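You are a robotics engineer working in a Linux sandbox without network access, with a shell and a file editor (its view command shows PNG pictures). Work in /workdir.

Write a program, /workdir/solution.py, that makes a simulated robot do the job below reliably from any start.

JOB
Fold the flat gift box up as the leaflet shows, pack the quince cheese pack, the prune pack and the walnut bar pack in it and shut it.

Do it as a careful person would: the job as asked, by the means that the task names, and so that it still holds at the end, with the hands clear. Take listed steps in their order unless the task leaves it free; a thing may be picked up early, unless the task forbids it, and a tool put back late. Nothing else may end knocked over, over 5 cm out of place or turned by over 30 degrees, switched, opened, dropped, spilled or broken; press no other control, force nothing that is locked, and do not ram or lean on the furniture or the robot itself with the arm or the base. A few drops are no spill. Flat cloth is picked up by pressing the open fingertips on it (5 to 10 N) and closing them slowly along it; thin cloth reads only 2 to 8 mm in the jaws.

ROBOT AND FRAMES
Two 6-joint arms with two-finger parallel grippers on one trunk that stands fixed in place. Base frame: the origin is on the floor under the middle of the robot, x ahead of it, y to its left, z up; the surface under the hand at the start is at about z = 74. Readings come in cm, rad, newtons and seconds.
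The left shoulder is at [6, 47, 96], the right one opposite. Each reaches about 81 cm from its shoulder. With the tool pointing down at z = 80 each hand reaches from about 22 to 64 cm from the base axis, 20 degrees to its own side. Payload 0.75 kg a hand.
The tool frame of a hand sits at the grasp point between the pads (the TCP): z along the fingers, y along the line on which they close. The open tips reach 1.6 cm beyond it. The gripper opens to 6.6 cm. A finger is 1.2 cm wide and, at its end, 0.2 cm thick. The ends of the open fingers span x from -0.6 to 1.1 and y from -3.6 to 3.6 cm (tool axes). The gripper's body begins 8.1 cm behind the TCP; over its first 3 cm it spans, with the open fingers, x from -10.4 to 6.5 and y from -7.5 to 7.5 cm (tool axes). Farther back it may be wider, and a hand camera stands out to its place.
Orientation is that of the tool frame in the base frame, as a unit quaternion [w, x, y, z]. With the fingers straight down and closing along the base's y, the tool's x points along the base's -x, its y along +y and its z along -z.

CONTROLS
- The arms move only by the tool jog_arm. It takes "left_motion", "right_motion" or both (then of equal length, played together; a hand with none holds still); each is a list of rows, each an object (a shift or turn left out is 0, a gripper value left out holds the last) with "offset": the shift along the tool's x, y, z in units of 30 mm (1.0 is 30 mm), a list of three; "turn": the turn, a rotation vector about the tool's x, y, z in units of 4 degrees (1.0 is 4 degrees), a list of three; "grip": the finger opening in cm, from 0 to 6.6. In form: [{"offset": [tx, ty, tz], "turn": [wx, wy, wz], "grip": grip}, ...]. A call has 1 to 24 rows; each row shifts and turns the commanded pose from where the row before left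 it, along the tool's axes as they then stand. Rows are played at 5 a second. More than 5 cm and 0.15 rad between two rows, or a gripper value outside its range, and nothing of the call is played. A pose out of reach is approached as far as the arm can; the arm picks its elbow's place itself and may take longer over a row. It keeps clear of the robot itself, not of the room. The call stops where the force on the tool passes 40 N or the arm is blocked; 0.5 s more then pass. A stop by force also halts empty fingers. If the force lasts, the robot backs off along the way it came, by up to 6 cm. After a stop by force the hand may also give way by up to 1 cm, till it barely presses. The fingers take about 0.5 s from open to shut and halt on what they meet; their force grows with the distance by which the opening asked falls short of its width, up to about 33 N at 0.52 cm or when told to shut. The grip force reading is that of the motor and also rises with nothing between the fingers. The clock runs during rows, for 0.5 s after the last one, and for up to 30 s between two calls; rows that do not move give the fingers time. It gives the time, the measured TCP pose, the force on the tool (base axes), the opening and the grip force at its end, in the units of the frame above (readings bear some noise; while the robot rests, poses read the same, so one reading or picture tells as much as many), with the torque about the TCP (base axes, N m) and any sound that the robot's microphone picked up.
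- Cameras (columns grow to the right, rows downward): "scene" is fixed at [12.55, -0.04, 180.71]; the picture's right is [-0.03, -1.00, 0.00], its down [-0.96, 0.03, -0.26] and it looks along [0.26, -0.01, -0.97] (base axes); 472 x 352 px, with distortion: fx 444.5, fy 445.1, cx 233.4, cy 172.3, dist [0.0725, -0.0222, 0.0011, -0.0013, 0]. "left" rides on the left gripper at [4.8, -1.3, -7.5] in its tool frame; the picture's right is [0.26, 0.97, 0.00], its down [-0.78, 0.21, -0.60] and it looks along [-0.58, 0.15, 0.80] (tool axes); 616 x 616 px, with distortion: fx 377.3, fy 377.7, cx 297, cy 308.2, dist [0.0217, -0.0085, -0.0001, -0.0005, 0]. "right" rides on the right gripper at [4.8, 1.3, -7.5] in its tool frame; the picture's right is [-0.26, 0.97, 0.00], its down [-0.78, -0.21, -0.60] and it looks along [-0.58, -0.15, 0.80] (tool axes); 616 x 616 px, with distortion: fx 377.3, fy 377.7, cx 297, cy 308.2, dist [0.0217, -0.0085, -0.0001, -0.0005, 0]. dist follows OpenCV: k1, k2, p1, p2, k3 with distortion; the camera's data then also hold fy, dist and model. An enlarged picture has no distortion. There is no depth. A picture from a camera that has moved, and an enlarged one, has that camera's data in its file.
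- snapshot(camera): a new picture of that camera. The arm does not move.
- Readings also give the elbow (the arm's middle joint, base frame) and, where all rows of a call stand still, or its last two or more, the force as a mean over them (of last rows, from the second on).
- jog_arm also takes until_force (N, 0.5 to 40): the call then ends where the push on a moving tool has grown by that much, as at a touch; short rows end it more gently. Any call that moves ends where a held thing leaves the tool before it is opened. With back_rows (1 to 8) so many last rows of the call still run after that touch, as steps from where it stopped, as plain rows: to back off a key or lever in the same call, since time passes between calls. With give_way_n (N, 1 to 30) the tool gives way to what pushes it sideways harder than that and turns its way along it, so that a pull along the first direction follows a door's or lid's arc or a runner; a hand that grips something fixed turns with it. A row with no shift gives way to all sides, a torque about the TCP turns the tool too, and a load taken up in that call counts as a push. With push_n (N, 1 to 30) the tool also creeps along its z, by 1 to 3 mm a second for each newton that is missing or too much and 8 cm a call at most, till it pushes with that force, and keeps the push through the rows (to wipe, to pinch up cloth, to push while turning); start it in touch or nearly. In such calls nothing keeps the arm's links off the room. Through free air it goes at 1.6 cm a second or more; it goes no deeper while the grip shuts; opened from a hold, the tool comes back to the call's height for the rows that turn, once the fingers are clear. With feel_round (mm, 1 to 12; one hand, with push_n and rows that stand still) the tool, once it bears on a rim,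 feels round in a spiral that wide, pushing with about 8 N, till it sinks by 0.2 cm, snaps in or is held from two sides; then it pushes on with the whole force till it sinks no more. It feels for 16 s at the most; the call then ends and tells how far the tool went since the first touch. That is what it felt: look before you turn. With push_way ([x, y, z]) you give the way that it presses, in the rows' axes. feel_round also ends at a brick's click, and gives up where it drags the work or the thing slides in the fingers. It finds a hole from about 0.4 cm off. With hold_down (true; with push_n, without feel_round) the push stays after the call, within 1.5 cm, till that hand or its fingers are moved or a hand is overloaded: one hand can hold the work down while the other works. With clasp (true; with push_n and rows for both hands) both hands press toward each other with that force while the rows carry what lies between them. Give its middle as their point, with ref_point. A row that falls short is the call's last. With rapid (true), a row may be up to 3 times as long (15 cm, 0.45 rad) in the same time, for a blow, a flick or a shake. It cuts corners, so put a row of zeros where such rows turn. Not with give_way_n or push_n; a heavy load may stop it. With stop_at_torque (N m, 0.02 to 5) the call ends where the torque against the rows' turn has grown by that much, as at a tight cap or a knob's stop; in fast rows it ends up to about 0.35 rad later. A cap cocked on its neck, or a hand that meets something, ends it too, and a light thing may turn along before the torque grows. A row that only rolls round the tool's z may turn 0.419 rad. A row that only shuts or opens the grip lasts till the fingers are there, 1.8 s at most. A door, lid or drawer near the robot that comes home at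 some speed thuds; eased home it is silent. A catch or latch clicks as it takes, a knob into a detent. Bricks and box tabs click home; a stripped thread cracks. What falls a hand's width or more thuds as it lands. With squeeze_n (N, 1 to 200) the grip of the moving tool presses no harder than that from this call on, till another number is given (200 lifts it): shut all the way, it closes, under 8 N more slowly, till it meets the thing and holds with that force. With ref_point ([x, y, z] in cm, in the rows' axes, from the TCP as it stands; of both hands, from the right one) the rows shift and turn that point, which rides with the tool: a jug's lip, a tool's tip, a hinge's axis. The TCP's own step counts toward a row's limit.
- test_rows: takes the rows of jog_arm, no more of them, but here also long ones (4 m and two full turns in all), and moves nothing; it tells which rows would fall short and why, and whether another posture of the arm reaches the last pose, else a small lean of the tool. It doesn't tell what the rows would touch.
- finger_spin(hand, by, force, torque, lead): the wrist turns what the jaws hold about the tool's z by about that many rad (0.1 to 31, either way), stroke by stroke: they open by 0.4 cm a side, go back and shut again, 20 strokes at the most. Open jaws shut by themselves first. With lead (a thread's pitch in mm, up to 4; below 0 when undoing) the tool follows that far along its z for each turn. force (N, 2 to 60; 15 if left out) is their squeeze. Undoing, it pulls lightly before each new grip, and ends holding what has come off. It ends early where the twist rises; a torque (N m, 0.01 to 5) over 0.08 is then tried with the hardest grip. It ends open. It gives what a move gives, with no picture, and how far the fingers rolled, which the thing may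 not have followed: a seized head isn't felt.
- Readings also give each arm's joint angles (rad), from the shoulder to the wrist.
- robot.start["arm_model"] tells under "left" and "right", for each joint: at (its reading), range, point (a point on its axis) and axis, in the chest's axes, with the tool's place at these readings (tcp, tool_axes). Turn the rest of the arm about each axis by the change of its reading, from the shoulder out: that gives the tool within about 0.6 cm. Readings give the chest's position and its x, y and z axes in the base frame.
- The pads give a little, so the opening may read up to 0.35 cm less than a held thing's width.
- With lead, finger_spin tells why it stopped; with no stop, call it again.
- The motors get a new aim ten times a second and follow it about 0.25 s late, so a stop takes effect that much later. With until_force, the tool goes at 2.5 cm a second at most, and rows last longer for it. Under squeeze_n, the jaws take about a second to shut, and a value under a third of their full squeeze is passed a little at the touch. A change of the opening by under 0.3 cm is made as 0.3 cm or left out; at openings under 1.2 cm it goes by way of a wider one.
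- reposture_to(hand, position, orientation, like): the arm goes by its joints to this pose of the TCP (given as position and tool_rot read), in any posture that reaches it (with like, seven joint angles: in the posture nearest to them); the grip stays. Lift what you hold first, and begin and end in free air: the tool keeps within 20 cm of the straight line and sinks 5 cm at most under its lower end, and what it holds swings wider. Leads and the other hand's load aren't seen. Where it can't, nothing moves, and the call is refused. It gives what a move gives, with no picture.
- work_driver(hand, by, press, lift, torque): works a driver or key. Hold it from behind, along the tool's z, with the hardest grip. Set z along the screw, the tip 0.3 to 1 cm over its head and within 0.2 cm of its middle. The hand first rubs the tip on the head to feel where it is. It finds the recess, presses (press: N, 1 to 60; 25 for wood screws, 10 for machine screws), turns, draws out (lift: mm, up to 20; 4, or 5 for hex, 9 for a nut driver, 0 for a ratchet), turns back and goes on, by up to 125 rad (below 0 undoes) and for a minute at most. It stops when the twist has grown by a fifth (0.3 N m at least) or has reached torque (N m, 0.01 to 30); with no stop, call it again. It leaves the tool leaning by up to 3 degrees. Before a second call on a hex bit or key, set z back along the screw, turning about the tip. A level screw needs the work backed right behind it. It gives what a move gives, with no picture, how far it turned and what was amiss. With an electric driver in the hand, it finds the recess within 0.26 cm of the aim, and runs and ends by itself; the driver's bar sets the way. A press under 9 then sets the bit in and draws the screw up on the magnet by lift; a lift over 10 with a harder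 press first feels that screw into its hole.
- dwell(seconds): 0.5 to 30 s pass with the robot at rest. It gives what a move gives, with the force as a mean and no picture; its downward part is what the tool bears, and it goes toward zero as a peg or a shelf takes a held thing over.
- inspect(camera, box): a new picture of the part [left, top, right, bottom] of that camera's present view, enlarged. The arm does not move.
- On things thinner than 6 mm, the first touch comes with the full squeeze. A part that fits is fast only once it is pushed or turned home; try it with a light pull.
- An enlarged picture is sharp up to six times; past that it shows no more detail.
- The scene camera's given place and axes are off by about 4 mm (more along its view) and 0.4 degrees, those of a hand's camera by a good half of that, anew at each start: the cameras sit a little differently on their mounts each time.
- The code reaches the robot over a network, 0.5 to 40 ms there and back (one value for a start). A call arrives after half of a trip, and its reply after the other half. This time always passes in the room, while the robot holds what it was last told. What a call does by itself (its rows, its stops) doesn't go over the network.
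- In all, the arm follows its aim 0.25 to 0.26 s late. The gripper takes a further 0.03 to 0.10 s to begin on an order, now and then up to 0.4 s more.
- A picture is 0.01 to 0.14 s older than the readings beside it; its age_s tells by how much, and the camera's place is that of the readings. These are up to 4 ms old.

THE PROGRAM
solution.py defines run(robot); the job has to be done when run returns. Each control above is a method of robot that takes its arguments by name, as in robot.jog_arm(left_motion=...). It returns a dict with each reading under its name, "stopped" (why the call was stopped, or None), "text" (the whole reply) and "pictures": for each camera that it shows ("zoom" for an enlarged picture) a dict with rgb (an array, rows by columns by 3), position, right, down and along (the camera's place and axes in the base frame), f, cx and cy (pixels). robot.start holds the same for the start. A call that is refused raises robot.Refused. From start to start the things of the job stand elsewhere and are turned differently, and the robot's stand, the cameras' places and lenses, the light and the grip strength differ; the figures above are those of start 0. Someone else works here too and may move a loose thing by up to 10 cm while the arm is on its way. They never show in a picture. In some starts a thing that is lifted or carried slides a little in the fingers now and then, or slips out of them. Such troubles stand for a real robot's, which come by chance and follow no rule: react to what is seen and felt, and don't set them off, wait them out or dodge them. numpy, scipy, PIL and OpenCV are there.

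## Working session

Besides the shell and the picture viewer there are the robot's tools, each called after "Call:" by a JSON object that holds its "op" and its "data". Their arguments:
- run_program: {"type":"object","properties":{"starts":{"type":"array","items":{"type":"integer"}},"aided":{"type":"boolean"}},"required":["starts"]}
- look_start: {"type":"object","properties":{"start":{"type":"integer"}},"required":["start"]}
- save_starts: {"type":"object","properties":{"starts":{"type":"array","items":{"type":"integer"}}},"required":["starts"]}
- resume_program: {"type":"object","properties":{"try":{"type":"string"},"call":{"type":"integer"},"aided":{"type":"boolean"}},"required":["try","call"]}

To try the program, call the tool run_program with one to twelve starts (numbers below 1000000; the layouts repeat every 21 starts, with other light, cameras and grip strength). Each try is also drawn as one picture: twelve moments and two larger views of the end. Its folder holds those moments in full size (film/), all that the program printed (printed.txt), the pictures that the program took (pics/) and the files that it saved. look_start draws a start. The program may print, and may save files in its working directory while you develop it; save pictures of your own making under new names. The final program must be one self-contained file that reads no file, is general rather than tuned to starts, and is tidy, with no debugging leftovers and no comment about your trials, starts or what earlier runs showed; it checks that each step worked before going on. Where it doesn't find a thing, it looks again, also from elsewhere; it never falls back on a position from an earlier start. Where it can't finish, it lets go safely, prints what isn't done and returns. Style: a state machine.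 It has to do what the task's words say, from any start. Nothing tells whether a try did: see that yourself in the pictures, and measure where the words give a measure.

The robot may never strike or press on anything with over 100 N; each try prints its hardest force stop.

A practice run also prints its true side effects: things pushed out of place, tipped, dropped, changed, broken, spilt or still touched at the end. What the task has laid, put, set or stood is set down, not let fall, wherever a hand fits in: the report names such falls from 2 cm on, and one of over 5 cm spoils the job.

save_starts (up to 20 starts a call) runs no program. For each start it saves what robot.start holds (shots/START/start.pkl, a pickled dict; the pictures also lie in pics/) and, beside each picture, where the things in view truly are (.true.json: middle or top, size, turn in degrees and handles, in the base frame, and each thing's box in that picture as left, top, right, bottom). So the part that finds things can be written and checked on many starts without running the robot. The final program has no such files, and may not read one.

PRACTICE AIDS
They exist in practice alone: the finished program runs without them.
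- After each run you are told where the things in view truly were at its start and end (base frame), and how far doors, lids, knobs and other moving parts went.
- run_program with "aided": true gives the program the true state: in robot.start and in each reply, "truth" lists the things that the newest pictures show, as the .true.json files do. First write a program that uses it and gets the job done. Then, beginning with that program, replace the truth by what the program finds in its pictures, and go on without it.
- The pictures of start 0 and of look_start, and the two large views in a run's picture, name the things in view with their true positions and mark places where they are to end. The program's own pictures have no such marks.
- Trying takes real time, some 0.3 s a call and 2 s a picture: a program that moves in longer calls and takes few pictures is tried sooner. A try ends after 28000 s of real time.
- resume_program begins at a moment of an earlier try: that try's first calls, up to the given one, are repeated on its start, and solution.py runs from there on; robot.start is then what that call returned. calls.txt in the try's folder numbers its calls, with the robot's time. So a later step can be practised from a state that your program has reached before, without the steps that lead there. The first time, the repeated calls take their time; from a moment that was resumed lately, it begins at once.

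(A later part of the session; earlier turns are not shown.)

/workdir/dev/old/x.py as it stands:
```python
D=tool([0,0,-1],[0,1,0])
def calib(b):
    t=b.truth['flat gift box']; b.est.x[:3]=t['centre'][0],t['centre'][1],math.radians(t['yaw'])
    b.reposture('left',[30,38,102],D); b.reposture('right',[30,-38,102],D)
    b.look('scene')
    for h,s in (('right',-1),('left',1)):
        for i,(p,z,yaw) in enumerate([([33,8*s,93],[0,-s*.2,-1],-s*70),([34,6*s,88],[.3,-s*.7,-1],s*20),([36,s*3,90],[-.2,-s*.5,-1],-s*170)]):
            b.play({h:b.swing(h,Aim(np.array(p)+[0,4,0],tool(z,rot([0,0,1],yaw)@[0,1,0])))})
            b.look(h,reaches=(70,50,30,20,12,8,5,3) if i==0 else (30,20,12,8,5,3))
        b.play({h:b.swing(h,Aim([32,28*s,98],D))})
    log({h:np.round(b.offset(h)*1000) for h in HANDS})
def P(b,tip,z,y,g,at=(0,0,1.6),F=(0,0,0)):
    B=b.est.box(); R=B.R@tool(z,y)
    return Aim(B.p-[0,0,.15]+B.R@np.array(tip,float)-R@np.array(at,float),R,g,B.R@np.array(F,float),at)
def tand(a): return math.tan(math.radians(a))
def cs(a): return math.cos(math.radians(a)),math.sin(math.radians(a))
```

```bash
cd /workdir/dev; cat arms.py dbg.py x.py e1.py; cat mk l v tt
```

```text
STIFF = np.array([80.0, 165.0, 130.0, 22.0, 35.0, 18.0])
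SLACK = np.array([0.006, 0.012, 0.006, 0.006, 0.003, 0.007])
SAG = np.array([0, 0.042, 0.031, 0.03, 0.06, 0])
DOWN = tool([0, 0, -1], [0, 1, 0])
SIDE = {'left': 1, 'right': -1}


class Setback(Exception):
    """A step did not go as planned."""


class Arms:
    """Moves the soft arms to true poses: allows for their sag, friction and reading errors, and for wanted forces."""

    def __init__(self, robot):
        self.robot, self.last = robot, robot.start
        self.est, self.room = Estimate(), Room()
        self.sent, self.aim, self.q = {}, {}, {}
        self.slack = {h: np.zeros(6) for h in HANDS}
        self.bias = {h: np.zeros(6) for h in HANDS}
        for h in HANDS:
            self.adopt(h)

    def call(self, control, **args):
        reply = getattr(self.robot, control)(**args)
        if 'left_position' in reply:
            self.last = reply
        return reply

    def read(self, h):
        return np.array(self.last[h + '_position'], float), qmat(self.last[h + '_tool_rot'])

    def read_joints(self, h):
        q = np.delete(np.array(self.last[h + '_joint angles'], float), 2)
        exact = ik(h, *self.read(h), q)
        return q if exact is None else exact

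    def opening(self, h):
        return self.last[h + '_gripper_width']

    def posture(self, h):
        return self.read_joints(h) + self.est.x[OFFSET[h]]

    def pose(self, h):
        return fk(h, self.posture(h))

    def balls(self, h):
        return arm_balls(h, self.posture(h), self.opening(h))

    def miss(self, h):
        (p, R), a = self.pose(h), self.aim[h]
        return p - a.p + (R - a.R) @ a.at

    def adopt(self, h):
        self.sent[h], self.q[h], self.aim[h] = self.read(h), self.posture(h), Aim(*self.pose(h))
        self.slack[h][:] = 0

    def reposture(self, h, p, R):
        self.call('reposture_to', hand=h, position=[float(v) for v in p], orientation=matq(R))
        self.adopt(h)
        self.sent[h] = (np.array(p, float), R)

    def command(self, h, a):
        """The pose to be sent so that the hand comes to the aim."""
        q = ik(h, a.p, a.R, self.q[h])
        if q is None or (q < LIMITS[:, 0]).any() or (q > LIMITS[:, 1]).any():
            raise Setback('a pose is out of reach')
        self.bias[h] *= math.exp(-np.abs(q - self.q[h]).max() / 0.6)
        self.slack[h] = np.clip(self.slack[h] + 3 * (q - self.q[h]), -SLACK, SLACK)
        self.q[h] = q
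        _, _, axes, pts = fk(h, q, True)
        torque = np.cross(axes, a.p + a.R @ a.at - pts) @ a.force / 100
        sag = SAG * (np.cross(axes, a.p - a.R[:, 2] * 10 - pts) @ [0, 0, -0.01])
        return fk(h, q - self.est.x[OFFSET[h]] + self.slack[h] + self.bias[h] - sag + torque / STIFF)

    def play(self, aims, **options):
        """Sends both hands through their lists of aims, a row or more for each."""
        rows, sent = {h: [] for h in aims}, dict(self.sent)
        for i in range(max(len(v) for v in aims.values())):
            steps = {}
            for h, seq in aims.items():
                a = seq[min(i, len(seq) - 1)]
                (p, R), (p2, R2) = sent[h], self.command(h, a)
                steps[h], sent[h] = (R, p2 - p, logR(R.T @ R2), a.grip), (p2, R2)
            n = max(math.ceil(max(np.linalg.norm(d) / 4.5, np.linalg.norm(w) / 0.14, 1)) for _, d, w, _ in steps.values())
            for h, (R, d, w, grip) in steps.items():
                for j in range(n):
                    row = {'offset': ((R @ rotv(w * j / n)).T @ d / n / 3).tolist(), 'turn': (np.degrees(w) / n / 4).tolist()}
                    rows[h].append(row if grip is None else dict(row, grip=float(grip)))
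        self.sent = sent
        self.aim.update({h: seq[-1] for h, seq in aims.items()})
        for k in range(0, len(rows[h]), 24):
            reply = self.call('jog_arm', **{h + '_motion': v[k:k + 24] for h, v in rows.items()}, **options)
            if reply['stopped'] or 'out of reach' in reply['text']:
                for h in aims:
                    self.adopt(h)
                raise Setback(reply['stopped'] or 'a row fell short')

    @staticmethod
    def between(a, way, step=2.5, turn=5.5):
        """Aims in short steps from a through the way, each leg straight for its point `at`."""
        out = []
        for b in way:
            w, start, end = logR(a.R.T @ b.R), a.p + a.R @ b.at, b.p + b.R @ b.at
            n = math.ceil(max(1, np.linalg.norm(end - start) / step, math.degrees(np.linalg.norm(w)) / turn,
                              np.linalg.norm(b.force - a.force) / 6) - 1e-6)
            for t in np.arange(1, n + 1) / n:
                R = a.R @ rotv(w * t)
                grip = b.grip if None in (a.grip, b.grip) else a.grip + (b.grip - a.grip) * t
                out.append(Aim(start + (end - start) * t - R @ b.at, R, grip, a.force + (b.force - a.force) * t, b.at))
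            a = b
        return out

    def go(self, ways, step=2.5, turn=5.5, **options):
        self.play({h: self.between(self.aim[h], way, step, turn) for h, way in ways.items()}, **options)

    def settle(self, h, tolerance=0.15):
        """Corrects what the hand still misses of its aim, in free air."""
        for _ in range(2):
            if np.linalg.norm(self.miss(h)) < tolerance:
                return
            d = self.q[h] - self.posture(h)
            self.bias[h] += 0.6 * d
            self.slack[h] = np.clip(self.slack[h] + d * (np.abs(d) > 0.0015), -SLACK, SLACK)
            self.play({h: [self.aim[h]]})

    def dwell(self, seconds):
        self.call('dwell', seconds=seconds)

    def home(self, h):
        return Aim([33, 36 * SIDE[h], 102], DOWN, 6.6)

    def route(self, h, stops, grip):
        """Aims along straight lines in joint space through these postures."""
        out, a = [], self.q[h]
        for b in stops:
            n = int(np.max(np.abs(b - a) / [0.055, 0.055, 0.07, 0.12, 0.12, 0.135])) + 1
            out += [Aim(*fk(h, a + (b - a) * (i + 1) / n), grip) for i in range(n)]
            a = b
        return out

    def raised(self, h, a, height):
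        """The posture of an aim lifted to this height, drawn toward the shoulder as far as reach demands."""
        q = ik(h, a.p, a.R)
        inward = unit((MIRROR[h] @ SHOULDER - a.p) * [1, 1, 0])
        for d in range(0, 20, 2):
            up = ik(h, a.p + UP * max(0, height - a.p[2]) + inward * d, a.R, q)
            if up is not None and ease(h, up) > 0.5:
                return up
        return q

    def travel(self, h, goal):
        """Takes a hand through free air to an aim, by the shortest of several ways that has room."""
        end = ik(h, goal.p, goal.R)
        if end is None:
            raise Setback('a pose is out of reach')
        here, home = Aim(*fk(h, self.q[h])), ik(h, self.home(h).p, DOWN)
        ways = [[end]]
        for height in (86, 92, 100):
            a, b = self.raised(h, here, height), self.raised(h, goal, height)
            ways += [[a, end], [b, end], [a, b, end], [a, np.r_[home[:5], a[5]], np.r_[home[:5], b[5]], b, end]]
        other, box, best = self.balls(OTHER[h]), self.est.box(), None
        grip = self.opening(h) if goal.grip is None else goal.grip
        for stops in ways:
            aims = self.route(h, stops, goal.grip)
            rooms, q = [], self.q[h]
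            for a in [here] + aims:
                q = ik(h, a.p, a.R, q)
                balls = arm_balls(h, q, grip)
                rooms.append(min(2.0, self.room.gap(balls), gap(balls, other), box_gap(balls, box), balls[:FINGERS, 2].min() - TABLE - 3))
            k = np.arange(len(rooms))
            wanted = np.minimum(2.0, np.minimum(rooms[0] + 0.3 * k, rooms[-1] + 0.3 * k[::-1]))
            cost = len(aims) + 100 * max(0, np.max(wanted - rooms) - 0.3)
            if best is None or cost < best[0]:
                best = cost, aims
            if cost == len(aims):
                break
        self.play({h: best[1][:-1] + [goal]})
import pickle, base64
class Dbg(Job):
    def __init__(self, robot):
        self.truth = {}; self.n = 0; self.lines = []
        if 'RESUME' in globals():
            self.robot = robot
            d = pickle.loads(base64.b64decode(RESUME[1]))
            class R: start = d['last']
            Job.__init__(self, R); self.robot = robot
            self.est.__dict__.update(d.pop('est')); self.room.__dict__.update(d.pop('room'))
            for h, a in d.pop('aim').items(): self.aim[h].__dict__.update(a)
            w = d.pop('whole'); self.whole = View(dict(w, rgb=np.zeros(w['shape'], np.uint8)), 'scene'); self.holding = {h: Aim(**a) for h, a in d.pop('holding').items()}
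            self.__dict__.update(d); self.resumed = RESUME[0]
        else:
            Job.__init__(self, robot); self.resumed = None
        self.note(robot.start, 'start', {})
    def note(self, r, control, args):
        with open('trace.pkl', 'ab') as f: pickle.dump((self.n, dict(self.sent), {k: v for k, v in r.items() if k != 'pictures'}, {h: (a.p, a.R, a.force) for h, a in self.aim.items()}, control, self.est.x.copy()), f)
        for x in r.get('truth') or []: self.truth[x['name'].replace('flat gift box ', '')] = dict(x, seen=self.n)
        odd = [l for l in r['text'].split('\n') if l and l.split(':')[0] not in r and 'times; it has' not in l]
        if odd: log('  ODD', self.n, odd)
        if r.get('stopped'): log('  STOP', self.n, r['stopped'][:150])
        for key in r:
            if 'sound' in key or 'heard' in key: log('  SOUND', self.n, r[key])
        if control in ('snapshot', 'inspect'):
            cam = args['camera']; pic = r['pictures'][cam if control == 'snapshot' else 'zoom']
            with open(f'pic{self.n}.pkl', 'wb') as f: pickle.dump(dict(pic, rgb=cv2.imencode('.png', pic['rgb'])[1], cam=cam + ('' if control == 'snapshot' else '_zoom'), est=dict(self.est.__dict__)), f)
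    def call(self, control, **args):
        r = Job.call(self, control, **args); self.n += 1; self.note(r, control, args); return r
    def save(self, name):
        d = {k: v for k, v in self.__dict__.items() if k not in ('robot', 'last', 'est', 'aim', 'room', 'resumed', 'whole', 'holding')}
        d['whole'] = dict(self.whole.pic, rgb=None, shape=self.whole.pic['rgb'].shape); d['holding'] = {h: a.__dict__ for h, a in self.holding.items()}
        d.update(est=self.est.__dict__, room=self.room.__dict__, aim={h: a.__dict__ for h, a in self.aim.items()}, last={k: v for k, v in self.last.items() if k != 'pictures'})
        with open(f'ck_{name}.pkl', 'wb') as f: pickle.dump(d, f)
        log('CK', name, self.n, 't=%d' % self.last['clock'])
    def true_angles(self): return {SHORT[k]: v['now'] for k, v in self.truth.items() if 'now' in v}
    def angs(self, every=False):
        now = {SHORT[k] + ('' if v['seen'] == self.n else '?'): round(v['now']) for k, v in sorted(self.truth.items()) if 'now' in v}
        old = getattr(self, 'shown', {}); self.shown = {k.strip('?'): v for k, v in now.items()}
        return ' '.join(f'{k}={v}' for k, v in now.items() if (every and v) or old.get(k.strip('?'), 0) != v)
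    def boxs(self):
        v = self.truth.get('flat gift box')
        if v is None: return ''
        s = f"box={v['centre'][0]},{v['centre'][1]},{v['yaw']:.0f}" + (f" tilt {v['tilt']}" if v['tilt'] else '') + ('' if v['seen'] == self.n else '?')
        old = getattr(self, 'shownbox', ''); self.shownbox = s
        return '' if s == old else s
    def show(self, tag='', hs=''):
        s = f'[{self.n}] {tag}'; B = self.est.box()
        for h in ([hs] if hs in HANDS else HANDS if hs else []):
            p, R = self.pose(h); a = self.aim[h]
            s += f' {h[0]}:{f1((p+R@a.at-B.p+[0,0,.15])@B.R,1)} e={f1(self.miss(h)@B.R,1)} F={[round(v) for v in self.last[h+"_force"]]} g={self.opening(h)}'
        log(s.replace(', ', ','), self.angs(), self.boxs())
    def seen(self, tag, share, good):
        E = self.est; T = self.true_angles(); v = self.truth.get('flat gift box')
        bad = {n: f'{a:.0f}/{T[n]:.0f}' for n, a in E.box().ang.items() if n in T and abs(a - T[n]) > 3}
        d = f1(np.r_[E.x[:2] - v['centre'][:2], math.degrees(E.x[2]) - v['yaw']]) if v else f1(np.r_[E.x[:2], math.degrees(E.x[2])])
        log(f'[{self.n}] look {tag} {share:.2f} {good:.0f} d={d}'.replace(', ', ','), ('WRONG ' + str(bad).replace("'", '')) if bad else '', self.angs() if T else {n: round(a) for n, a in E.box().ang.items() if abs(a) > 2}, self.boxs())
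        if CHEAT:
            for n in bad: E.expect(2, **{n: T[n]})
CHEAT = False
def calib(b):
    t=b.truth['flat gift box']; b.est.x[:3]=t['centre'][0],t['centre'][1],math.radians(t['yaw'])
    for h in HANDS: b.reposture(h,b.home(h).p,DOWN)
    b.whole=b.view('scene'); b.look([b.whole])
    for h,s in (('right',-1),('left',1)):
        for i,(p,z,yaw) in enumerate([([33,8*s,93],[0,-s*.2,-1],-s*70),([34,6*s,88],[.3,-s*.7,-1],s*20),([36,s*3,90],[-.2,-s*.5,-1],-s*170)]):
            b.travel(h,Aim(np.array(p)+[0,4,0],tool(z,rot([0,0,1],yaw)@[0,1,0])))
            b.look([h],reaches=(70,50,30,20,12,8,5,3) if i==0 else (30,20,12,8,5,3))
        b.travel(h,b.home(h))
CHEAT=True
def run(robot):
    b = Dbg(robot); b.room.least_y=4.0
    b.survey()
    b.fold_side('far'); b.save('far')
    b.fold_side('near'); b.save('near')
    for n in ('near_be','near_fe','far_fe','far_be'):
        b.fold_ear(n); b.save(n)
    b.raise_front(); b.save('front')
    b.crease_top(); b.save('top')
    b.roll_front(); b.save('rolled')
#!/usr/bin/env python3
import sys,glob,base64,pickle,py_compile,os
os.chdir('/workdir/dev'); a=sys.argv[1:]
src='\n\n'.join(open(f).read() for f in ['base.py','kin.py','model.py','see.py','plan.py','arms.py','job.py','dbg.py']+[x for x in a if x.endswith('.py')])
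rest=[x for x in a if not x.endswith('.py')]
if rest:
    f=sorted(glob.glob(f'/workdir/runs/{rest[0].zfill(3)}*/ck_{rest[1]}.pkl'))[-1]; raw=open(f,'rb').read()
    src+=f'\nRESUME=({rest[1]!r},{base64.b64encode(raw)!r})\n'; print('resume',f.split('/')[-2],'call',pickle.loads(raw)['n'])
src+='''
_run=run
def run(robot):
    import traceback
    try: _run(robot)
    except Exception: log(traceback.format_exc()[-700:])
'''
open('../solution.py','w').write(src); py_compile.compile('../solution.py',doraise=True)
cat $(ls -d /workdir/runs/* | tail -1)/log.txt
#!/usr/bin/env python3
import sys,glob,os
exec(open('/workdir/dev/off.py').read())
a=sys.argv[1:]; run=None; W=460
while a and a[0][0] in 'rw':
    if a[0][0]=='r': run=int(a[0][1:])
    else: W=int(a[0][1:])
    a=a[1:]
ns=picns(run)
if a: ns=[n for x in a for n in ns if int(x.split('-')[0])<=n<=int(x.split('-')[-1])]
ims=[]
for n in ns:
    p=picn(n,run); im=p['rgb']; s=W/max(im.shape[:2]); ims.append((cv2.resize(im,None,fx=s,fy=s,interpolation=cv2.INTER_AREA),f'{n} {p["cam"]}'))
Hh=max(i.shape[0] for i,_ in ims); out=[]
for im,n in ims:
    o=np.zeros((Hh,W,3),np.uint8); o[:im.shape[0],:min(W,im.shape[1])]=im[:,:W]; cv2.putText(o,n,(4,16),0,.55,(255,255,0),2); out.append(o)
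sheet(out,min(len(out),max(1,1900//W)))
print(rundir(run),ns)
#!/usr/bin/env python3
import sys
exec(open('/workdir/dev/off.py').read())
a=sys.argv[1:]; run=int(a[0][1:]) if a and a[0][0]=='r' else None
rng=[x for x in a if x[0]!='r']; lo,hi=map(int,rng[0].split('-')) if rng else (0,9999)
old={}
for t in trace(run):
    r=t[2]; T={SHORT[x['name'].replace('flat gift box ','')]:round(x['now']) for x in r.get('truth') or [] if 'now' in x}
    ch={k:v for k,v in T.items() if old.get(k,0)!=v}; old.update(T)
    if lo<=t[0]<=hi: print(t[0],t[4][:4],round(r['clock']),' '.join(f'{k}={v}' for k,v in ch.items()),end=' | ')
```

```bash
cd /workdir/dev; sed -n 1,230p job.py
```

```text
X, Y = np.array([1.0, 0, 0]), np.array([0, 1.0, 0])


def tand(a):
    return math.tan(math.radians(a))


def polar(a):
    return math.cos(math.radians(a)), math.sin(math.radians(a))


def leaning(toward, angle):
    """The direction of fingers whose hand leans toward a level direction."""
    c, s = polar(angle)
    return -c * UP - s * unit(toward)


class Job(Arms):
    def __init__(self, robot):
        super().__init__(robot)
        self.holding = {}

    # ---- seeing

    def view(self, cam, region=None):
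        if region is None:
            pic = self.call('snapshot', camera=cam)['pictures'][cam]
        else:
            pic = self.call('inspect', camera=cam, box=[int(v) for v in region])['pictures']['zoom']
        view = View(pic, cam) if cam == 'scene' else View(pic, cam, self.read_joints(cam), self.read(cam))
        view.screens = np.vstack([self.balls(h)[:FINGERS] if h == cam else self.silhouette(h) for h in HANDS]) + [0, 0, 0, 0.2]
        return self.est.admit(view)

    def silhouette(self, h):
        pts = fk(h, self.posture(h), True)[3]
        return np.vstack([self.balls(h)] + [[*(pts[1] + t * (pts[2] - pts[1])), 4.5] for t in np.linspace(0, 1, 7)])

    def overhead(self, points):
        """An enlarged scene picture of these points."""
        whole = self.est.admit(self.whole)
        u = whole.project(np.array(points, float))
        size = np.array([whole.w, whole.h])
        half = size * np.clip(np.max((np.ptp(u, axis=0) + 24) / size), 0.17, 1) / 2
        middle = np.clip((u.min(0) + u.max(0)) / 2, half, size - half)
        return self.view('scene', np.r_[middle - half, middle + half])

    def look(self, views, reaches=(20, 12, 8, 5, 4, 3), **seek):
        """Updates the estimate from these views; the folds in seek are sought between two angles."""
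        est = self.est
        views = [self.view(w) if isinstance(w, str) else w for w in views]
        x = est.fit(views, reaches, skip=[k for name in seek for k in BELOW[name]])[0] if seek else est.x
        for name, (low, high) in seek.items():
            angle, _ = est.scan(views, x, name, low, high)
            est.expect(4, **{name: angle})
            x[est.index(name)] = angle
        est.x, est.C, share, good = est.fit(views, (8, 5, 4, 3) if seek else reaches, x)
        self.seen('+'.join(w.cam[0] for w in views), share, good)
        return share

    def angle(self, name):
        return self.est.x[self.est.index(name)]

    # ---- aims in the box's frame

    def place(self, point, z, y, grip, at=(0, 0, TIP), force=(0, 0, 0)):
        """The aim that puts the tool's point `at` on a point of the box's frame, whose heights count from the table."""
        box = self.est.box()
        R = box.R @ tool(z, y)
        return Aim(box.p - UP * CARD / 2 + box.R @ np.array(point, float) - R @ np.array(at, float), R, grip, box.R @ np.array(force, float), at)

    def against(self, name, angles, point, z, y, grip, finger=0, depth=1.2, push=0.0, clear=0.0):
        """The aim at which a finger (0: both) touches a panel's outer face, reaching past a point of its edge."""
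        Rp, tp = panel_frames(dict(self.est.box().ang, **angles))[name]
        R, at = tool(z, y), np.array([0, finger * grip / 2, TIP])
        tip = Rp @ [*point, 0] + tp + depth * R[:, 2]
        pts = (tip + (finger_edges(grip, (finger,) if finger else (1, -1)) - at) @ R.T - tp) @ Rp
        over = pts[inside(PANELS[name][3], pts[:, 0], pts[:, 1]), 2]
        tip = tip - Rp[:, 2] * ((over.max() if len(over) else 0) + CARD / 2 + clear)
        return self.place(tip + UP * CARD / 2, z, y, grip, at, Rp[:, 2] * push)

    def toward_shoulder(self, h, point):
        box = self.est.box()
        return unit(((MIRROR[h] @ SHOULDER - box.p) @ box.R - np.array([point[0], point[1], 0])) * [1, 1, 0])

    def presses(self, h, spots, grip=5.0):
        """Aims for pressing on the base with both fingertips, the handier ones first."""
        for lean in (25, 35, 15, 45):
            for swing in (0, 30, -30, 60, -60):
                for spot in spots:
                    toward = rot(UP, swing) @ self.toward_shoulder(h, spot)
                    yield self.place([*spot, CARD + 0.6 * polar(lean)[1]], leaning(toward, lean), np.cross(UP, toward) * -1, grip)

    def choose(self, h, options, way, spots=None, enough=1.0, least=-9.0):
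        """The room of the first option whose way has enough, the option, and a press for the other hand at one of the spots."""
        best, box = (least, None, None), self.est.box()
        for option in options:
            room, balls = swept(h, way(*option), self.room, box)
            if room <= best[0]:
                continue
            for left, press in [(room, None)] if spots is None else self.beside(OTHER[h], spots(*option), balls, box):
                if min(room, left) > best[0]:
                    best = min(room, left), option, press
                if best[0] >= min(room, enough):
                    break
            if best[0] >= enough:
                break
        return best

    def beside(self, g, spots, balls, box):
        for press in self.presses(g, spots):
            own, filled = swept(g, [press, press.moved(UP * 6)], self.room, box)
            if filled is not None:
                shanks = np.delete(filled[:FINGERS], [0, FINGERS // 2], 0)
                yield min(own, gap(balls, filled) + 0.2, box_gap(shanks, box) + 1.2), press

    def corners(self):
        Rs, ts = self.est.box().frames()
        return np.array([t + R @ [*c, 0] for R, t, panel in zip(Rs, ts, PANELS.values()) for c in panel[3]])

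    def stands_well(self):
        """Whether the box is clear of the leaflet and the robot, with its base on the table."""
        corners = self.corners()
        return self.room.box_gap(corners) > 1.5 and corners[:4, 0].min() > self.room.near_edge - 1

    def arrange(self, wish, h, options, way, spots=None, fit=lambda: True):
        """Chooses an option and a press; where the hands have no room, first slides the box to a place near the wish."""
        for attempt in range(4):
            room, option, press = self.choose(h, options, way, spots)
            log('   choose', h, round(room, 1), option, '' if press is None else f1(np.r_[(press.p + press.R[:, 2] * TIP - self.est.box().p) @ self.est.box().R, press.R[:, 2] @ self.est.box().R]))
            if room >= 0.6 - 0.4 * attempt and fit():
                return option, press
            here, best = self.est.x[PLACE].copy(), (-0.5, None)
            for place in self.room.places(wish):
                self.est.x[PLACE] = place
                if self.stands_well() and fit():
                    room = self.choose(h, options, way, spots, 1.5, best[0] + 0.1)
                    if room[1] is not None:
                        best = room[0], place
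                    if best[0] >= 1.5:
                        break
            self.est.x[PLACE] = here
            log('   place', best)
            if best[1] is None:
                break
            self.drag(*best[1])
        raise Setback('no room for the hands')

    def hold(self, h, press, force=11):
        self.travel(h, press.moved(UP * 6))
        self.look([h])
        self.go({h: [press.moved(UP * 1.0), press.moved(0, force=-3 * UP), press.moved(0, force=-force * UP)]}, step=2)
        self.holding[h] = self.aim[h]

    def let_go(self, h):
        if self.holding.pop(h, None) is not None:
            self.go({h: [self.aim[h].moved(0), self.aim[h].moved(UP * 6)]}, step=2)

    def withdraw(self):
        """Takes both hands out of the scene camera's view, the working one first."""
        for h in sorted(HANDS, key=lambda h: h in self.holding):
            self.let_go(h)
            if np.linalg.norm(self.aim[h].p - self.home(h).p) > 1:
                self.travel(h, self.home(h))

    def survey(self, **seek):
        self.withdraw()
        zoom, before = self.overhead(self.corners()), (self.est.x.copy(), self.est.C.copy())
        if self.look([zoom], **seek) < 0.4:
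            self.est.x, self.est.C = before
            self.find(range(-30, 31, 2))
            self.look([self.overhead(self.corners())], **seek)

    def find(self, turns):
        self.whole = self.view('scene')
        place, score = find_box(self.whole, self.est.box(), turns)
        log('   find', f1(place, 2), round(float(score), 2))
        if score < 0.25:
            raise Setback('the box is not in sight')
        self.est.x[PLACE] = place
        self.est.loosen(1, 2)

    def braced(self, h, force):
        """The holding aim of the other hand, set against a push of this one."""
        a = self.holding[OTHER[h]]
        return a.moved(0, force=a.force - 0.75 * force * [1, 1, 0])

    # ---- folding

    def edge_aim(self, edge, lean, flip, tilt, angle, push=0.0, lift=0.0, out=0.0, high=0.0):
        """The outer fingertip on a flat panel's edge as it swings up, pushing toward its crease."""
        crease, outward, length, along = edge
        c, s = polar(angle)
        radial, tangent = c * outward + s * UP, c * UP - s * outward
        z = -UP - outward * tand(tilt) - along * tand(lean)
        point = crease + (length + out) * radial + UP * (0.05 + 0.6 * polar(abs(lean))[1] * 0.5 + high)
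        return self.place(point, z, flip * outward, 6.6, (0, flip * 3.3, TIP), lift * tangent - push * radial)

    def prise_way(self, edge, lean, flip, top, tilt=5):
        def aim(*args, **kw):
            return self.edge_aim(edge, lean, flip, tilt, *args, **kw)
        return [aim(0, out=0.8, high=6), aim(0, out=1.0), aim(top), aim(top - 10, out=1.5)]

    def prise(self, h, edge, lean, flip, top, tilt=5, push=8.5, lift=3.5):
        """Lifts a flat panel by the friction of a fingertip that pushes on its edge."""
        def aim(*args, **kw):
            return self.edge_aim(edge, lean, flip, tilt, *args, **kw)
        self.travel(h, aim(0, out=0.9, high=6))
        self.look([h])
        self.go({h: [aim(0, out=0.9, high=1.5)]})
        self.est.loosen(0.1, 0.3)
        self.look([h])
        self.go({h: [aim(0, out=0.7, high=0.5), aim(0, lift=-3, out=0.7)]})
        self.show('down', h)
        g = OTHER[h]
        for part in (0.55, 1):
            a = aim(0, push * part, -3)
            self.go({h: [a], g: [self.braced(h, a.force)]})
        self.show('in', h)
        angles = np.linspace(0, top, 24)
        way = [aim(a, push, min(lift, lift * a / top * 2.5)) for a in angles]
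        self.play({h: way, g: [self.braced(h, a.force) for a in way]})
        self.show('up', h)
        self.go({h: [aim(top, out=0.3), aim(top - 10, out=1.5)], g: [self.holding[g]]})
        self.est.loosen(0.4, 1.5)

    def side_push(self, name, place, lean, flip, angle, **kw):
        s = 1 if name == 'far' else -1
        depth = min(1.2 + max(0, angle - 90) / 65, 5.07 * polar(min(angle, 90))[1] - 0.3)
        return self.against(name, {name: angle}, (s * 13.72, place), -UP - s * X * tand(10) - Y * tand(lean), flip * s * X, 3.6, flip, max(depth, 0.3), **kw)
```

```bash
cd /workdir/dev; sed -n 231,430p job.py; cat off.py
```

```text
    def fold_side(self, name, top=150, h='left'):
        s = 1 if name == 'far' else -1
        def edge(place):
            return np.array([s * 8.65, place, 0]), s * X, 5.07, Y
        def way(place, lean, flip):
            return self.prise_way(edge(place), lean, flip, 55) + [self.side_push(name, place, lean, flip, a) for a in (25, 90, top)]
        options = [(place, lean, flip) for lean in (4, 10, 0, -6) for place in (0, 3, -3, 6, -6) for flip in (-s, s)]
        (place, lean, flip), press = self.arrange((35 if s > 0 else 40, 4), h, options, way, lambda place, *_: [(-s * d, place + e) for e in (0, -2) for d in (2, 4)])
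        self.hold(OTHER[h], press, 13)
        if self.angle(name) < 12:
            self.prise(h, edge(place), lean, flip, 55)
            self.look([h], **{name: (0, 45)})
        a = self.angle(name)
        if a < 12:
            raise Setback('the side did not come up')
        def push(angle, **kw):
            return self.side_push(name, place, lean, flip, angle, **kw)
        self.go({h: [push(a).moved(self.est.box().R @ X * s * 1.0), push(a)] + [push(b, push=min(2.5, (b - a) / 10)) for b in np.linspace(a, 134, 20)]})
        force = 6.0
        for _ in range(4):
            self.go({h: [push(top, push=force)]}, step=0.5)
            self.show('over', h)
            short = self.miss(h)[2]
            if short < 0.1 or force > 16:
                break
            force += min(4, 1 + 5 * short)
        self.dwell(10)
        self.show('held', h)
        self.go({h: [push(b) for b in np.linspace(top, 80, 10)] + [push(80).moved(UP * 5)]})
        self.est.loosen(0.3, 1)
        self.est.expect(8, **{name: 88, name + '_fe': -15, name + '_be': -15})
        self.survey(**{name: (15, 105)})

    def pinch(self, name, angles, point, inward, flip, grip):
        """The aim whose fingertips lie on both faces of a panel at this point of the blank, pointing along `inward`."""
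        Rp, tp = panel_frames(dict(self.est.box().ang, **angles))[name]
        return self.place(Rp @ [*point, 0] + tp + UP * CARD / 2, Rp @ [*inward, 0], flip * Rp[:, 2], grip)

    @staticmethod
    def backed(a, distance):
        return a.moved(-a.R[:, 2] * distance)

    def shut(self, h, a):
        self.play({h: [a.moved(0, 0.0)] * 3})
        if not 0.03 < self.opening(h) < 0.6:
            log('  NOT HELD', self.opening(h))

    def fold_ear(self, name, top=142):
        side, h = PANELS[name][0], 'right' if name.endswith('fe') else 'left'
        s, e = (1 if side == 'far' else -1), SIDE[h]
        def aim(flip, angle, grip=0.0, lean=88):
            return self.pinch(name, {name: angle, side: lean}, (s * 11.6, e * 12.4), (-s, 0), flip, grip)
        def astride(flip):
            upright, leant = aim(flip, a, 3.0), aim(flip, a, 3.0, self.angle(side))
            return upright.moved(leant.p - upright.p)
        def way(flip):
            return [astride(flip)] + [aim(flip, b) for b in np.linspace(a, top, 6)]
        a = self.angle(name)
        (flip,), press = self.arrange((34 if s > 0 else 38, 4), h, [(1,), (-1,)], way, lambda _: [(0, -e * 3), (0, -e * 5), (-s * 2.5, -e * 4)])
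        self.hold(OTHER[h], press, 9)
        self.travel(h, self.backed(astride(flip), 4))
        self.look([h])
        self.go({h: [astride(flip)]}, step=1.5)
        self.shut(h, self.aim[h])
        self.show('shut', h)
        self.go({h: [aim(flip, b) for b in np.linspace(a, top, 22)]}, turn=7)
        self.show('ear', h)
        self.dwell(8)
        self.go({h: [aim(flip, b) for b in np.linspace(top, 84, 9)]}, turn=7)
        self.go({h: [aim(flip, 84, 2.0), aim(flip, 84, 2.0), self.backed(aim(flip, 84, 2.0), 4)]})
        self.est.loosen(0.3, 1)
        self.est.expect(3, **{side: 87, name: 83})
        self.survey()

    def raise_front(self, h='right'):
        edge = np.array([0, -14.93, 0]), -Y, 4.79, X
        def held(flip, front, grip=0.0):
            return self.pinch('inner', {'front': front, 'top': 0, 'inner': 55 * (1 - front / 92)}, (0, -17.9), (0, 1), flip, grip)
        def way(flip):
            return self.prise_way(edge, 0, flip, 58, 25) + [held(-flip, a) for a in (0, 45, 92)]
        (flip,), press = self.arrange((35, 4), h, [(1,), (-1,)], way, lambda _: [(0, 3), (0, 5), (0, 1)])
        self.hold(OTHER[h], press, 13)
        self.prise(h, edge, 0, flip, 58, 25, push=7.5)
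        self.est.expect(3, front=0, top=0)
        self.look([h], inner=(0, 50))
        shut = held(-flip, 0)
        under = shut.moved(-shut.R[:, 1] * flip * 1.35, 3.0)
        low = self.place([0, -20.0, 0.7], shut.R[:, 2] @ self.est.box().R, shut.R[:, 1] @ self.est.box().R, 3.0, (0, flip * 1.5, TIP))
        self.go({h: [low.moved(self.est.box().R @ [0, -1.0, 1.0]), low, under]}, step=1)
        self.show('under', h)
        self.play({h: [shut.moved(-shut.R[:, 1] * flip * (g / 2 - 0.15), g) for g in (2.2, 1.3)]})
        self.shut(h, shut)
        self.show('shut', h)
        self.go({h: [held(-flip, a) for a in np.linspace(0, 92, 20)]})
        self.show('front up', h)
        self.view('left')
        self.dwell(5)
        self.go({h: [held(-flip, a) for a in np.linspace(92, 60, 5)] + [held(-flip, 60, 3.0)] * 2 + [self.backed(held(-flip, 60, 3.0), 4)]})
        self.est.loosen(0.3, 1)
        self.est.expect(8, front=50, top=0, inner=5)
        self.survey(front=(0, 90))

    def crease_top(self, h='right'):
        """Bends the crease at the front wall's top, with the pads over the narrow strip beyond it."""
        def held(flip, front, top, grip=0.0):
            return self.pinch('top', {'front': front, 'top': top}, (0, -14.36), (0, 1), flip, grip)
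        def astride(flip):
            return held(flip, self.angle('front'), self.angle('top') + self.angle('inner') / 2, 3.5)
        def way(flip):
            return [self.backed(astride(flip), 7), astride(flip), held(flip, 35, 50), held(flip, 20, 100)]
        (flip,), press = self.arrange((35, 4), h, [(1,), (-1,)], way, lambda _: [(0, 3), (0, 5), (0, 1)])
        self.hold(OTHER[h], press, 12)
        self.travel(h, self.backed(astride(flip), 7))
        self.look([h])
        self.go({h: [self.backed(astride(flip), 3)]})
        self.look([h])
        self.go({h: [astride(flip)]}, step=1)
        self.settle(h)
        a = self.angle('front')
        self.shut(h, astride(flip))
        self.show('shut', h)
        self.go({h: [held(flip, np.interp(b, [0, 100], [a, 20]), b) for b in np.linspace(10, 50, 8)]})
        self.show('top', h)
        self.go({h: [held(flip, np.interp(b, [0, 100], [a, 20]), b) for b in np.linspace(50, 100, 8)]})
        self.show('top', h)
        self.view('left')
        self.dwell(5)
        loose = held(flip, 40, 65, 3.5)
        self.go({h: [held(flip, 40, 65), loose, loose, self.backed(loose, 7)]})
        self.est.loosen(0.3, 1)
        self.est.expect(5, front=42, top=54, inner=24)
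        self.look([h])

    def roll_front(self, h='right'):
        def on(flip, front, top, inner, tilt, grip, push=0.0, clear=0.0):
            Rp, tp = panel_frames({'front': front, 'top': top, 'inner': inner})['inner']
            point = Rp @ [0, -18.4, -0.3 - clear] + tp + UP * CARD / 2
            return self.place(point, -UP + Y * tand(tilt), flip * Y, grip, (0, flip * grip / 2, TIP), push * Rp[:, 2])
        def start(flip, clear):
            return on(flip, *[self.angle(n) for n in ('front', 'top', 'inner')], 20, 5.0, clear=clear)
        def squeeze(flip, grip):
            return self.place([0, np.interp(grip, [1.0, 3.0], [-8.85, -8.0]), np.interp(grip, [1.0, 3.0], [2.0, 2.5])], -UP, flip * Y, grip)
        def rolling(flip):
            return [on(flip, 72, 65, 30, 20, 4.8, 1.5), on(flip, 90, 75, 35, 20, 4.4, 3), on(flip, 90, 88, 55, 3, 3.2, 4)]
        def way(flip):
            return [start(flip, 1.5)] + rolling(flip) + [squeeze(flip, 1.0)]
        (flip,), press = self.arrange((35, 4), h, [(1,), (-1,)], way, lambda _: [(0, 3), (0, 5), (0, 1)])
        if OTHER[h] not in self.holding:
            self.hold(OTHER[h], press, 12)
        self.travel(h, start(flip, 1.5).moved(UP * 2))
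        self.go({h: [start(flip, 1.5), start(flip, 0)]})
        for a in rolling(flip):
            self.go({h: [a]}, step=0.6, turn=3)
            self.show('bend', h)
            self.view('left')
        for g in (2.4, 1.6, 0):
            self.play({h: [squeeze(flip, g)] * 3})
            self.show('squeeze', h)
        self.view('left')
        self.go({h: [squeeze(flip, 1.0).moved(0, 3.0)] * 2 + [squeeze(flip, 1.0).moved(UP * 6, 3.0)]})
        self.est.loosen(0.3, 1)
        self.est.expect(3, front=90, top=90, inner=90, far=88, near=88, far_fe=90, near_fe=90)
        self.survey()

    def drag(self, x, y, yaw):
        """Slides the box under pressing fingertips to another place; it takes both hands to turn it."""
        box = self.est.box()
        def carried(a, t):
            turn = Rz((yaw - box.yaw) * t)
            p = box.p + turn @ (a.p - box.p) + t * np.array([x - box.p[0], y - box.p[1], 0])
            return Aim(p, turn @ a.R, a.grip, a.force)
        def handiest(h, spots):
            best = 0.0, None
            for press in self.presses(h, spots):
                room, filled = swept(h, [press], self.room, box)
                if filled is not None and best[0] < 1:
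                    shanks = np.delete(filled[:FINGERS], [0, FINGERS // 2], 0)
                    room = min(room, box_gap(shanks, box) + 0.6, swept(h, [carried(press, t) for t in (0.5, 1)], self.room)[0])
                    best = max(best, (room, press), key=lambda b: b[0])
            return best[1]
        lid_flat = abs(self.angle('back')) + abs(self.angle('lid')) < 8
        presses = {'right': handiest('right', [(0, -3), (-3, -3)]), 'left': handiest('left', [(0, 22), (-3, 22)]) if lid_flat else None}
        if None in presses.values():
            yaw = box.yaw
            presses = next(({h: a} for h in HANDS if (a := handiest(h, [(0, 0), (-3, 3 * SIDE[h])]))), None)
            if presses is None:
                raise Setback('neither hand can slide the box')
        for h, press in presses.items():
            self.hold(h, press, 5)
        ways = {h: [carried(self.aim[h], t) for t in np.linspace(0, 1, 21)] for h in presses}
        self.play(ways)
        self.play({h: [way[-1].moved(-self.miss(h) * [1, 1, 0], force=way[-1].force)] for h, way in ways.items()})
        self.show('dragged', 'both')
        self.aim.update({h: way[-1] for h, way in ways.items()})
        self.est.x[PLACE] = x, y, yaw
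        self.est.loosen(1, 3)
        self.survey()
import sys,json,pickle,glob
sys.path.insert(0,'/workdir/dev')
for _f in ('base','kin','model','see','plan','arms','job'): exec(open(f'/workdir/dev/{_f}.py').read())
def load(f):
    d=json.load(open(f.replace('.png','.json')))
    for k in ('position','right','down','along','dist'):
        if k in d: d[k]=np.array(d[k],float)
    d['rgb']=cv2.imread(f)[...,::-1].copy(); return d
def sheet(ims,cols,path='/tmp/a.png',size=None):
    if size: ims=[cv2.resize(i,size,interpolation=cv2.INTER_AREA) for i in ims]
    ims=list(ims)
    while len(ims)%cols: ims.append(ims[0]*0)
    cv2.imwrite(path,np.vstack([np.hstack(ims[i:i+cols]) for i in range(0,len(ims),cols)])[...,::-1])

def rundir(n=None):
    if isinstance(n,str): return '/workdir/runs/'+n
    return sorted(glob.glob('/workdir/runs/*'))[-1] if n is None else glob.glob('/workdir/runs/%03d*'%n)[0]
def trace(n=None):
    out=[]
    with open(rundir(n)+'/trace.pkl','rb') as f:
        while True:
            try:
                t=pickle.load(f)
                if out and 'left_position' not in t[2]: t[2].update({k:v for k,v in out[-1][2].items() if k not in t[2]})
                out.append(t)
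            except EOFError: return out

def picn(n,run=None):
    d=pickle.load(open(rundir(run)+f'/pic{n}.pkl','rb')); d['rgb']=cv2.imdecode(d['rgb'],-1); return d
def picns(run=None): return sorted(int(f.split('pic')[-1][:-4]) for f in glob.glob(rundir(run)+'/pic*.pkl'))

def draw(box,w):
    im=w.pic['rgb'].copy(); k,L,u,n,backed=visible_rim(box,w)
    for p,b in zip(u,backed): cv2.circle(im,tuple(np.round(p).astype(int)),1,(0,255,255) if b else (255,0,0),-1)
    if hasattr(w,'match'):
        k,t,r,wt,bk=w.match
        for p in t[(wt>0)&(np.abs(r)<1.5)]: cv2.circle(im,tuple(np.round(p).astype(int)),1,(0,255,0),-1)
    return im
def truebox(r,box=None):
    T={x['name'].replace('flat gift box ',''):x for x in r['truth']}
    if 'flat gift box' not in T: return box
    c=T['flat gift box']['centre']; b=Box(c[0],c[1],math.radians(T['flat gift box']['yaw']))
    for k,x in T.items():
        if 'now' in x: b.ang[SHORT[k]]=x['now']
    return b

def mkview(n,T,run=None):
    p=picn(n,run); h=p['cam'].split('_')[0]; r=T[n][2]
    if h=='scene': return View(p,h)
    tl=(np.array(r[h+'_position']),qmat(r[h+'_tool_rot'])); q=ik(h,*tl,joints(r,h))
    return View(p,h,q,tl)

exec(open('/workdir/dev/dbg.py').read())
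def offjob(run,name):
    global RESUME
    f=sorted(glob.glob(f'/workdir/runs/{run:03d}*/ck_{name}.pkl'))[-1]; RESUME=(name,base64.b64encode(open(f,'rb').read()))
    class R: start=pickle.loads(open(f,'rb').read())['last']
    import os; os.chdir('/tmp')
    return Dbg(R)
def why(h,aims,room,box):
    q=None
    for a in aims:
        q=ik(h,a.p,a.R,q)
        if q is None: print('  no ik'); continue
        B=arm_balls(h,q,6.6 if a.grip is None else a.grip)
        lo,hi=np.array([-99,-99,PLATE_Z[0]]),np.array([PLATE_EDGE,99,PLATE_Z[1]])
        pl=np.linalg.norm(np.maximum(np.maximum(lo-B[:,:3],B[:,:3]-hi),0),axis=1)-B[:,3]
        print('  ease %.1f plate %.1f(ball %d) leaflet %.1f box %.1f'%(ease(h,q),pl.min()+.7,pl.argmin(),room.leaflet_gap(B)-.3,box_gap(B[FINGERS:],box)+.5),f1(q,2),f1(a.p))
```

```bash
cd /workdir/dev; ./l | grep -v 'look [lr] [^W]*$' | tail -32; ./v r27 w620 218-235
```

```text
[161] look s 0.75 355 d=[-0.2,-0.5,-0.2]  far_fe?=84 far?=87 box=35.3,5.1,-3
CK far_fe 161 t=413
   choose left 1.1 (-1,) [-2.5, -4.0, 0.4, 0.2, 0.4, -0.9]
[166] look l 0.56 84 d=[-0.1,-0.5,-0.2] WRONG {near: 87/78} near=78 
[168] shut l:[9.4,12.1,3.2] e=[-0.1,-0.3,0.1] F=[1,0,5] g=0.18 far_be=-11 far=88 
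[170] ear l:[6.6,6.3,3.3] e=[0.0,0.3,0.1] F=[-10,12,3] g=0.18 far_be=142 far=87 
[177] look s 0.82 329 d=[-0.2,-0.5,-0.0]  near=77 far_be=84 box=35.4,5.2,-3
CK far_be 177 t=457
   choose right 1.4 (-1,) [0.0, 5.0, 0.4, 0.4, -0.1, -0.9]
[185] down r:[-0.2,-20.6,-0.1] e=[-0.2,-0.2,-0.1] F=[-6,-9,18] g=6.59  
[187] in r:[0.0,-19.8,-0.0] e=[0.0,-0.1,-0.1] F=[-7,-17,12] g=6.59 near=79 box=35.4,5.1,-3
[188] up r:[0.2,-17.2,4.5] e=[0.2,0.3,0.4] F=[-3,-11,5] g=6.59 inner=51 top=13 box=35.5,5.1,-2
[191] under r:[0.2,-16.1,3.0] e=[0.2,-0.5,-0.4] F=[0,-4,-5] g=3.03 front=3 inner=34 top=7 box=35.5,5.2,-2
[193] shut r:[0.1,-16.3,2.7] e=[0.1,0.3,0.2] F=[4,6,2] g=0.18 front=8 inner=36 top=8 box=35.4,5.1,-2
[194] front up r:[0.1,-9.7,8.1] e=[0.1,-0.8,-0.8] F=[-9,-15,-1] g=0.18 front=84 inner=10 near_fe=88 far_fe=89 far=86 top=0 
[201] look s 0.78 323 d=[-0.2,-0.5,-0.6] WRONG {front: 53/46, inner: 7/20} front=46 inner=20 near_fe=84 far_fe?=84 top=2 
CK front 201 t=501
   choose right 1.3 (1,) [0.0, 5.0, 0.4, 0.4, -0.1, -0.9]
[212] shut r:[0.0,-12.7,3.9] e=[0.0,0.0,-0.1] F=[-4,-5,4] g=0.22 front=48 inner=14 top=4 
[213] top r:[0.1,-13.2,3.4] e=[0.1,0.2,0.3] F=[-5,-8,8] g=0.26 front=40 inner=20 top=29 
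[214] top r:[0.1,-13.8,2.5] e=[0.1,0.1,0.5] F=[-6,-10,9] g=0.33 front=27 inner=26 top=72 
[218] look r 0.48 11 d=[-0.1,-0.4,-0.3] WRONG {front: 42/37, top: 54/42, inner: 24/16} front=37 inner=16 top=42 
CK top 218 t=527
   choose right 1.4 (1,) [-0.0, 5.0, 0.4, 0.4, -0.1, -0.9]
[221] bend r:[-0.0,-7.4,6.1] e=[-0.0,-0.5,-0.4] F=[-5,-9,3] g=4.96 front=79 inner=30 near_fe=96 far_fe=88 far=85 top=59 
[223] bend r:[0.1,-5.8,3.8] e=[0.1,-0.6,-0.7] F=[-5,-7,5] g=4.4 front=90 inner=45 near_fe=90 near=89 far_fe=94 far=88 top=75 
[225] bend r:[0.1,-6.9,2.3] e=[0.1,-0.8,-0.4] F=[-5,-6,7] g=3.18 front=89 inner=54 near=90 far_fe=90 far=90 top=97 
[227] squeeze r:[0.0,-8.3,2.3] e=[0.0,-0.0,-0.0] F=[-4,-7,2] g=2.41 inner=56 top=96 
[228] squeeze r:[0.0,-8.5,2.3] e=[0.0,0.1,0.2] F=[1,4,0] g=1.89 inner=66 top=95 
[229] squeeze r:[0.1,-8.6,2.3] e=[0.1,0.3,0.3] F=[6,11,-2] g=1.7 inner=74 top=89 
[235] look s 0.55 295 d=[-0.2,-0.5,-0.6] WRONG {far_fe: 90/85, near_fe: 90/86, front: 90/50, top: 90/53, inner: 90/35} front=50 inner=35 near_fe?=86 near=89 far_fe?=85 far?=87 top=53 
CK rolled 235 t=552
/workdir/runs/027_start5 [218, 222, 224, 226, 230, 235]
```

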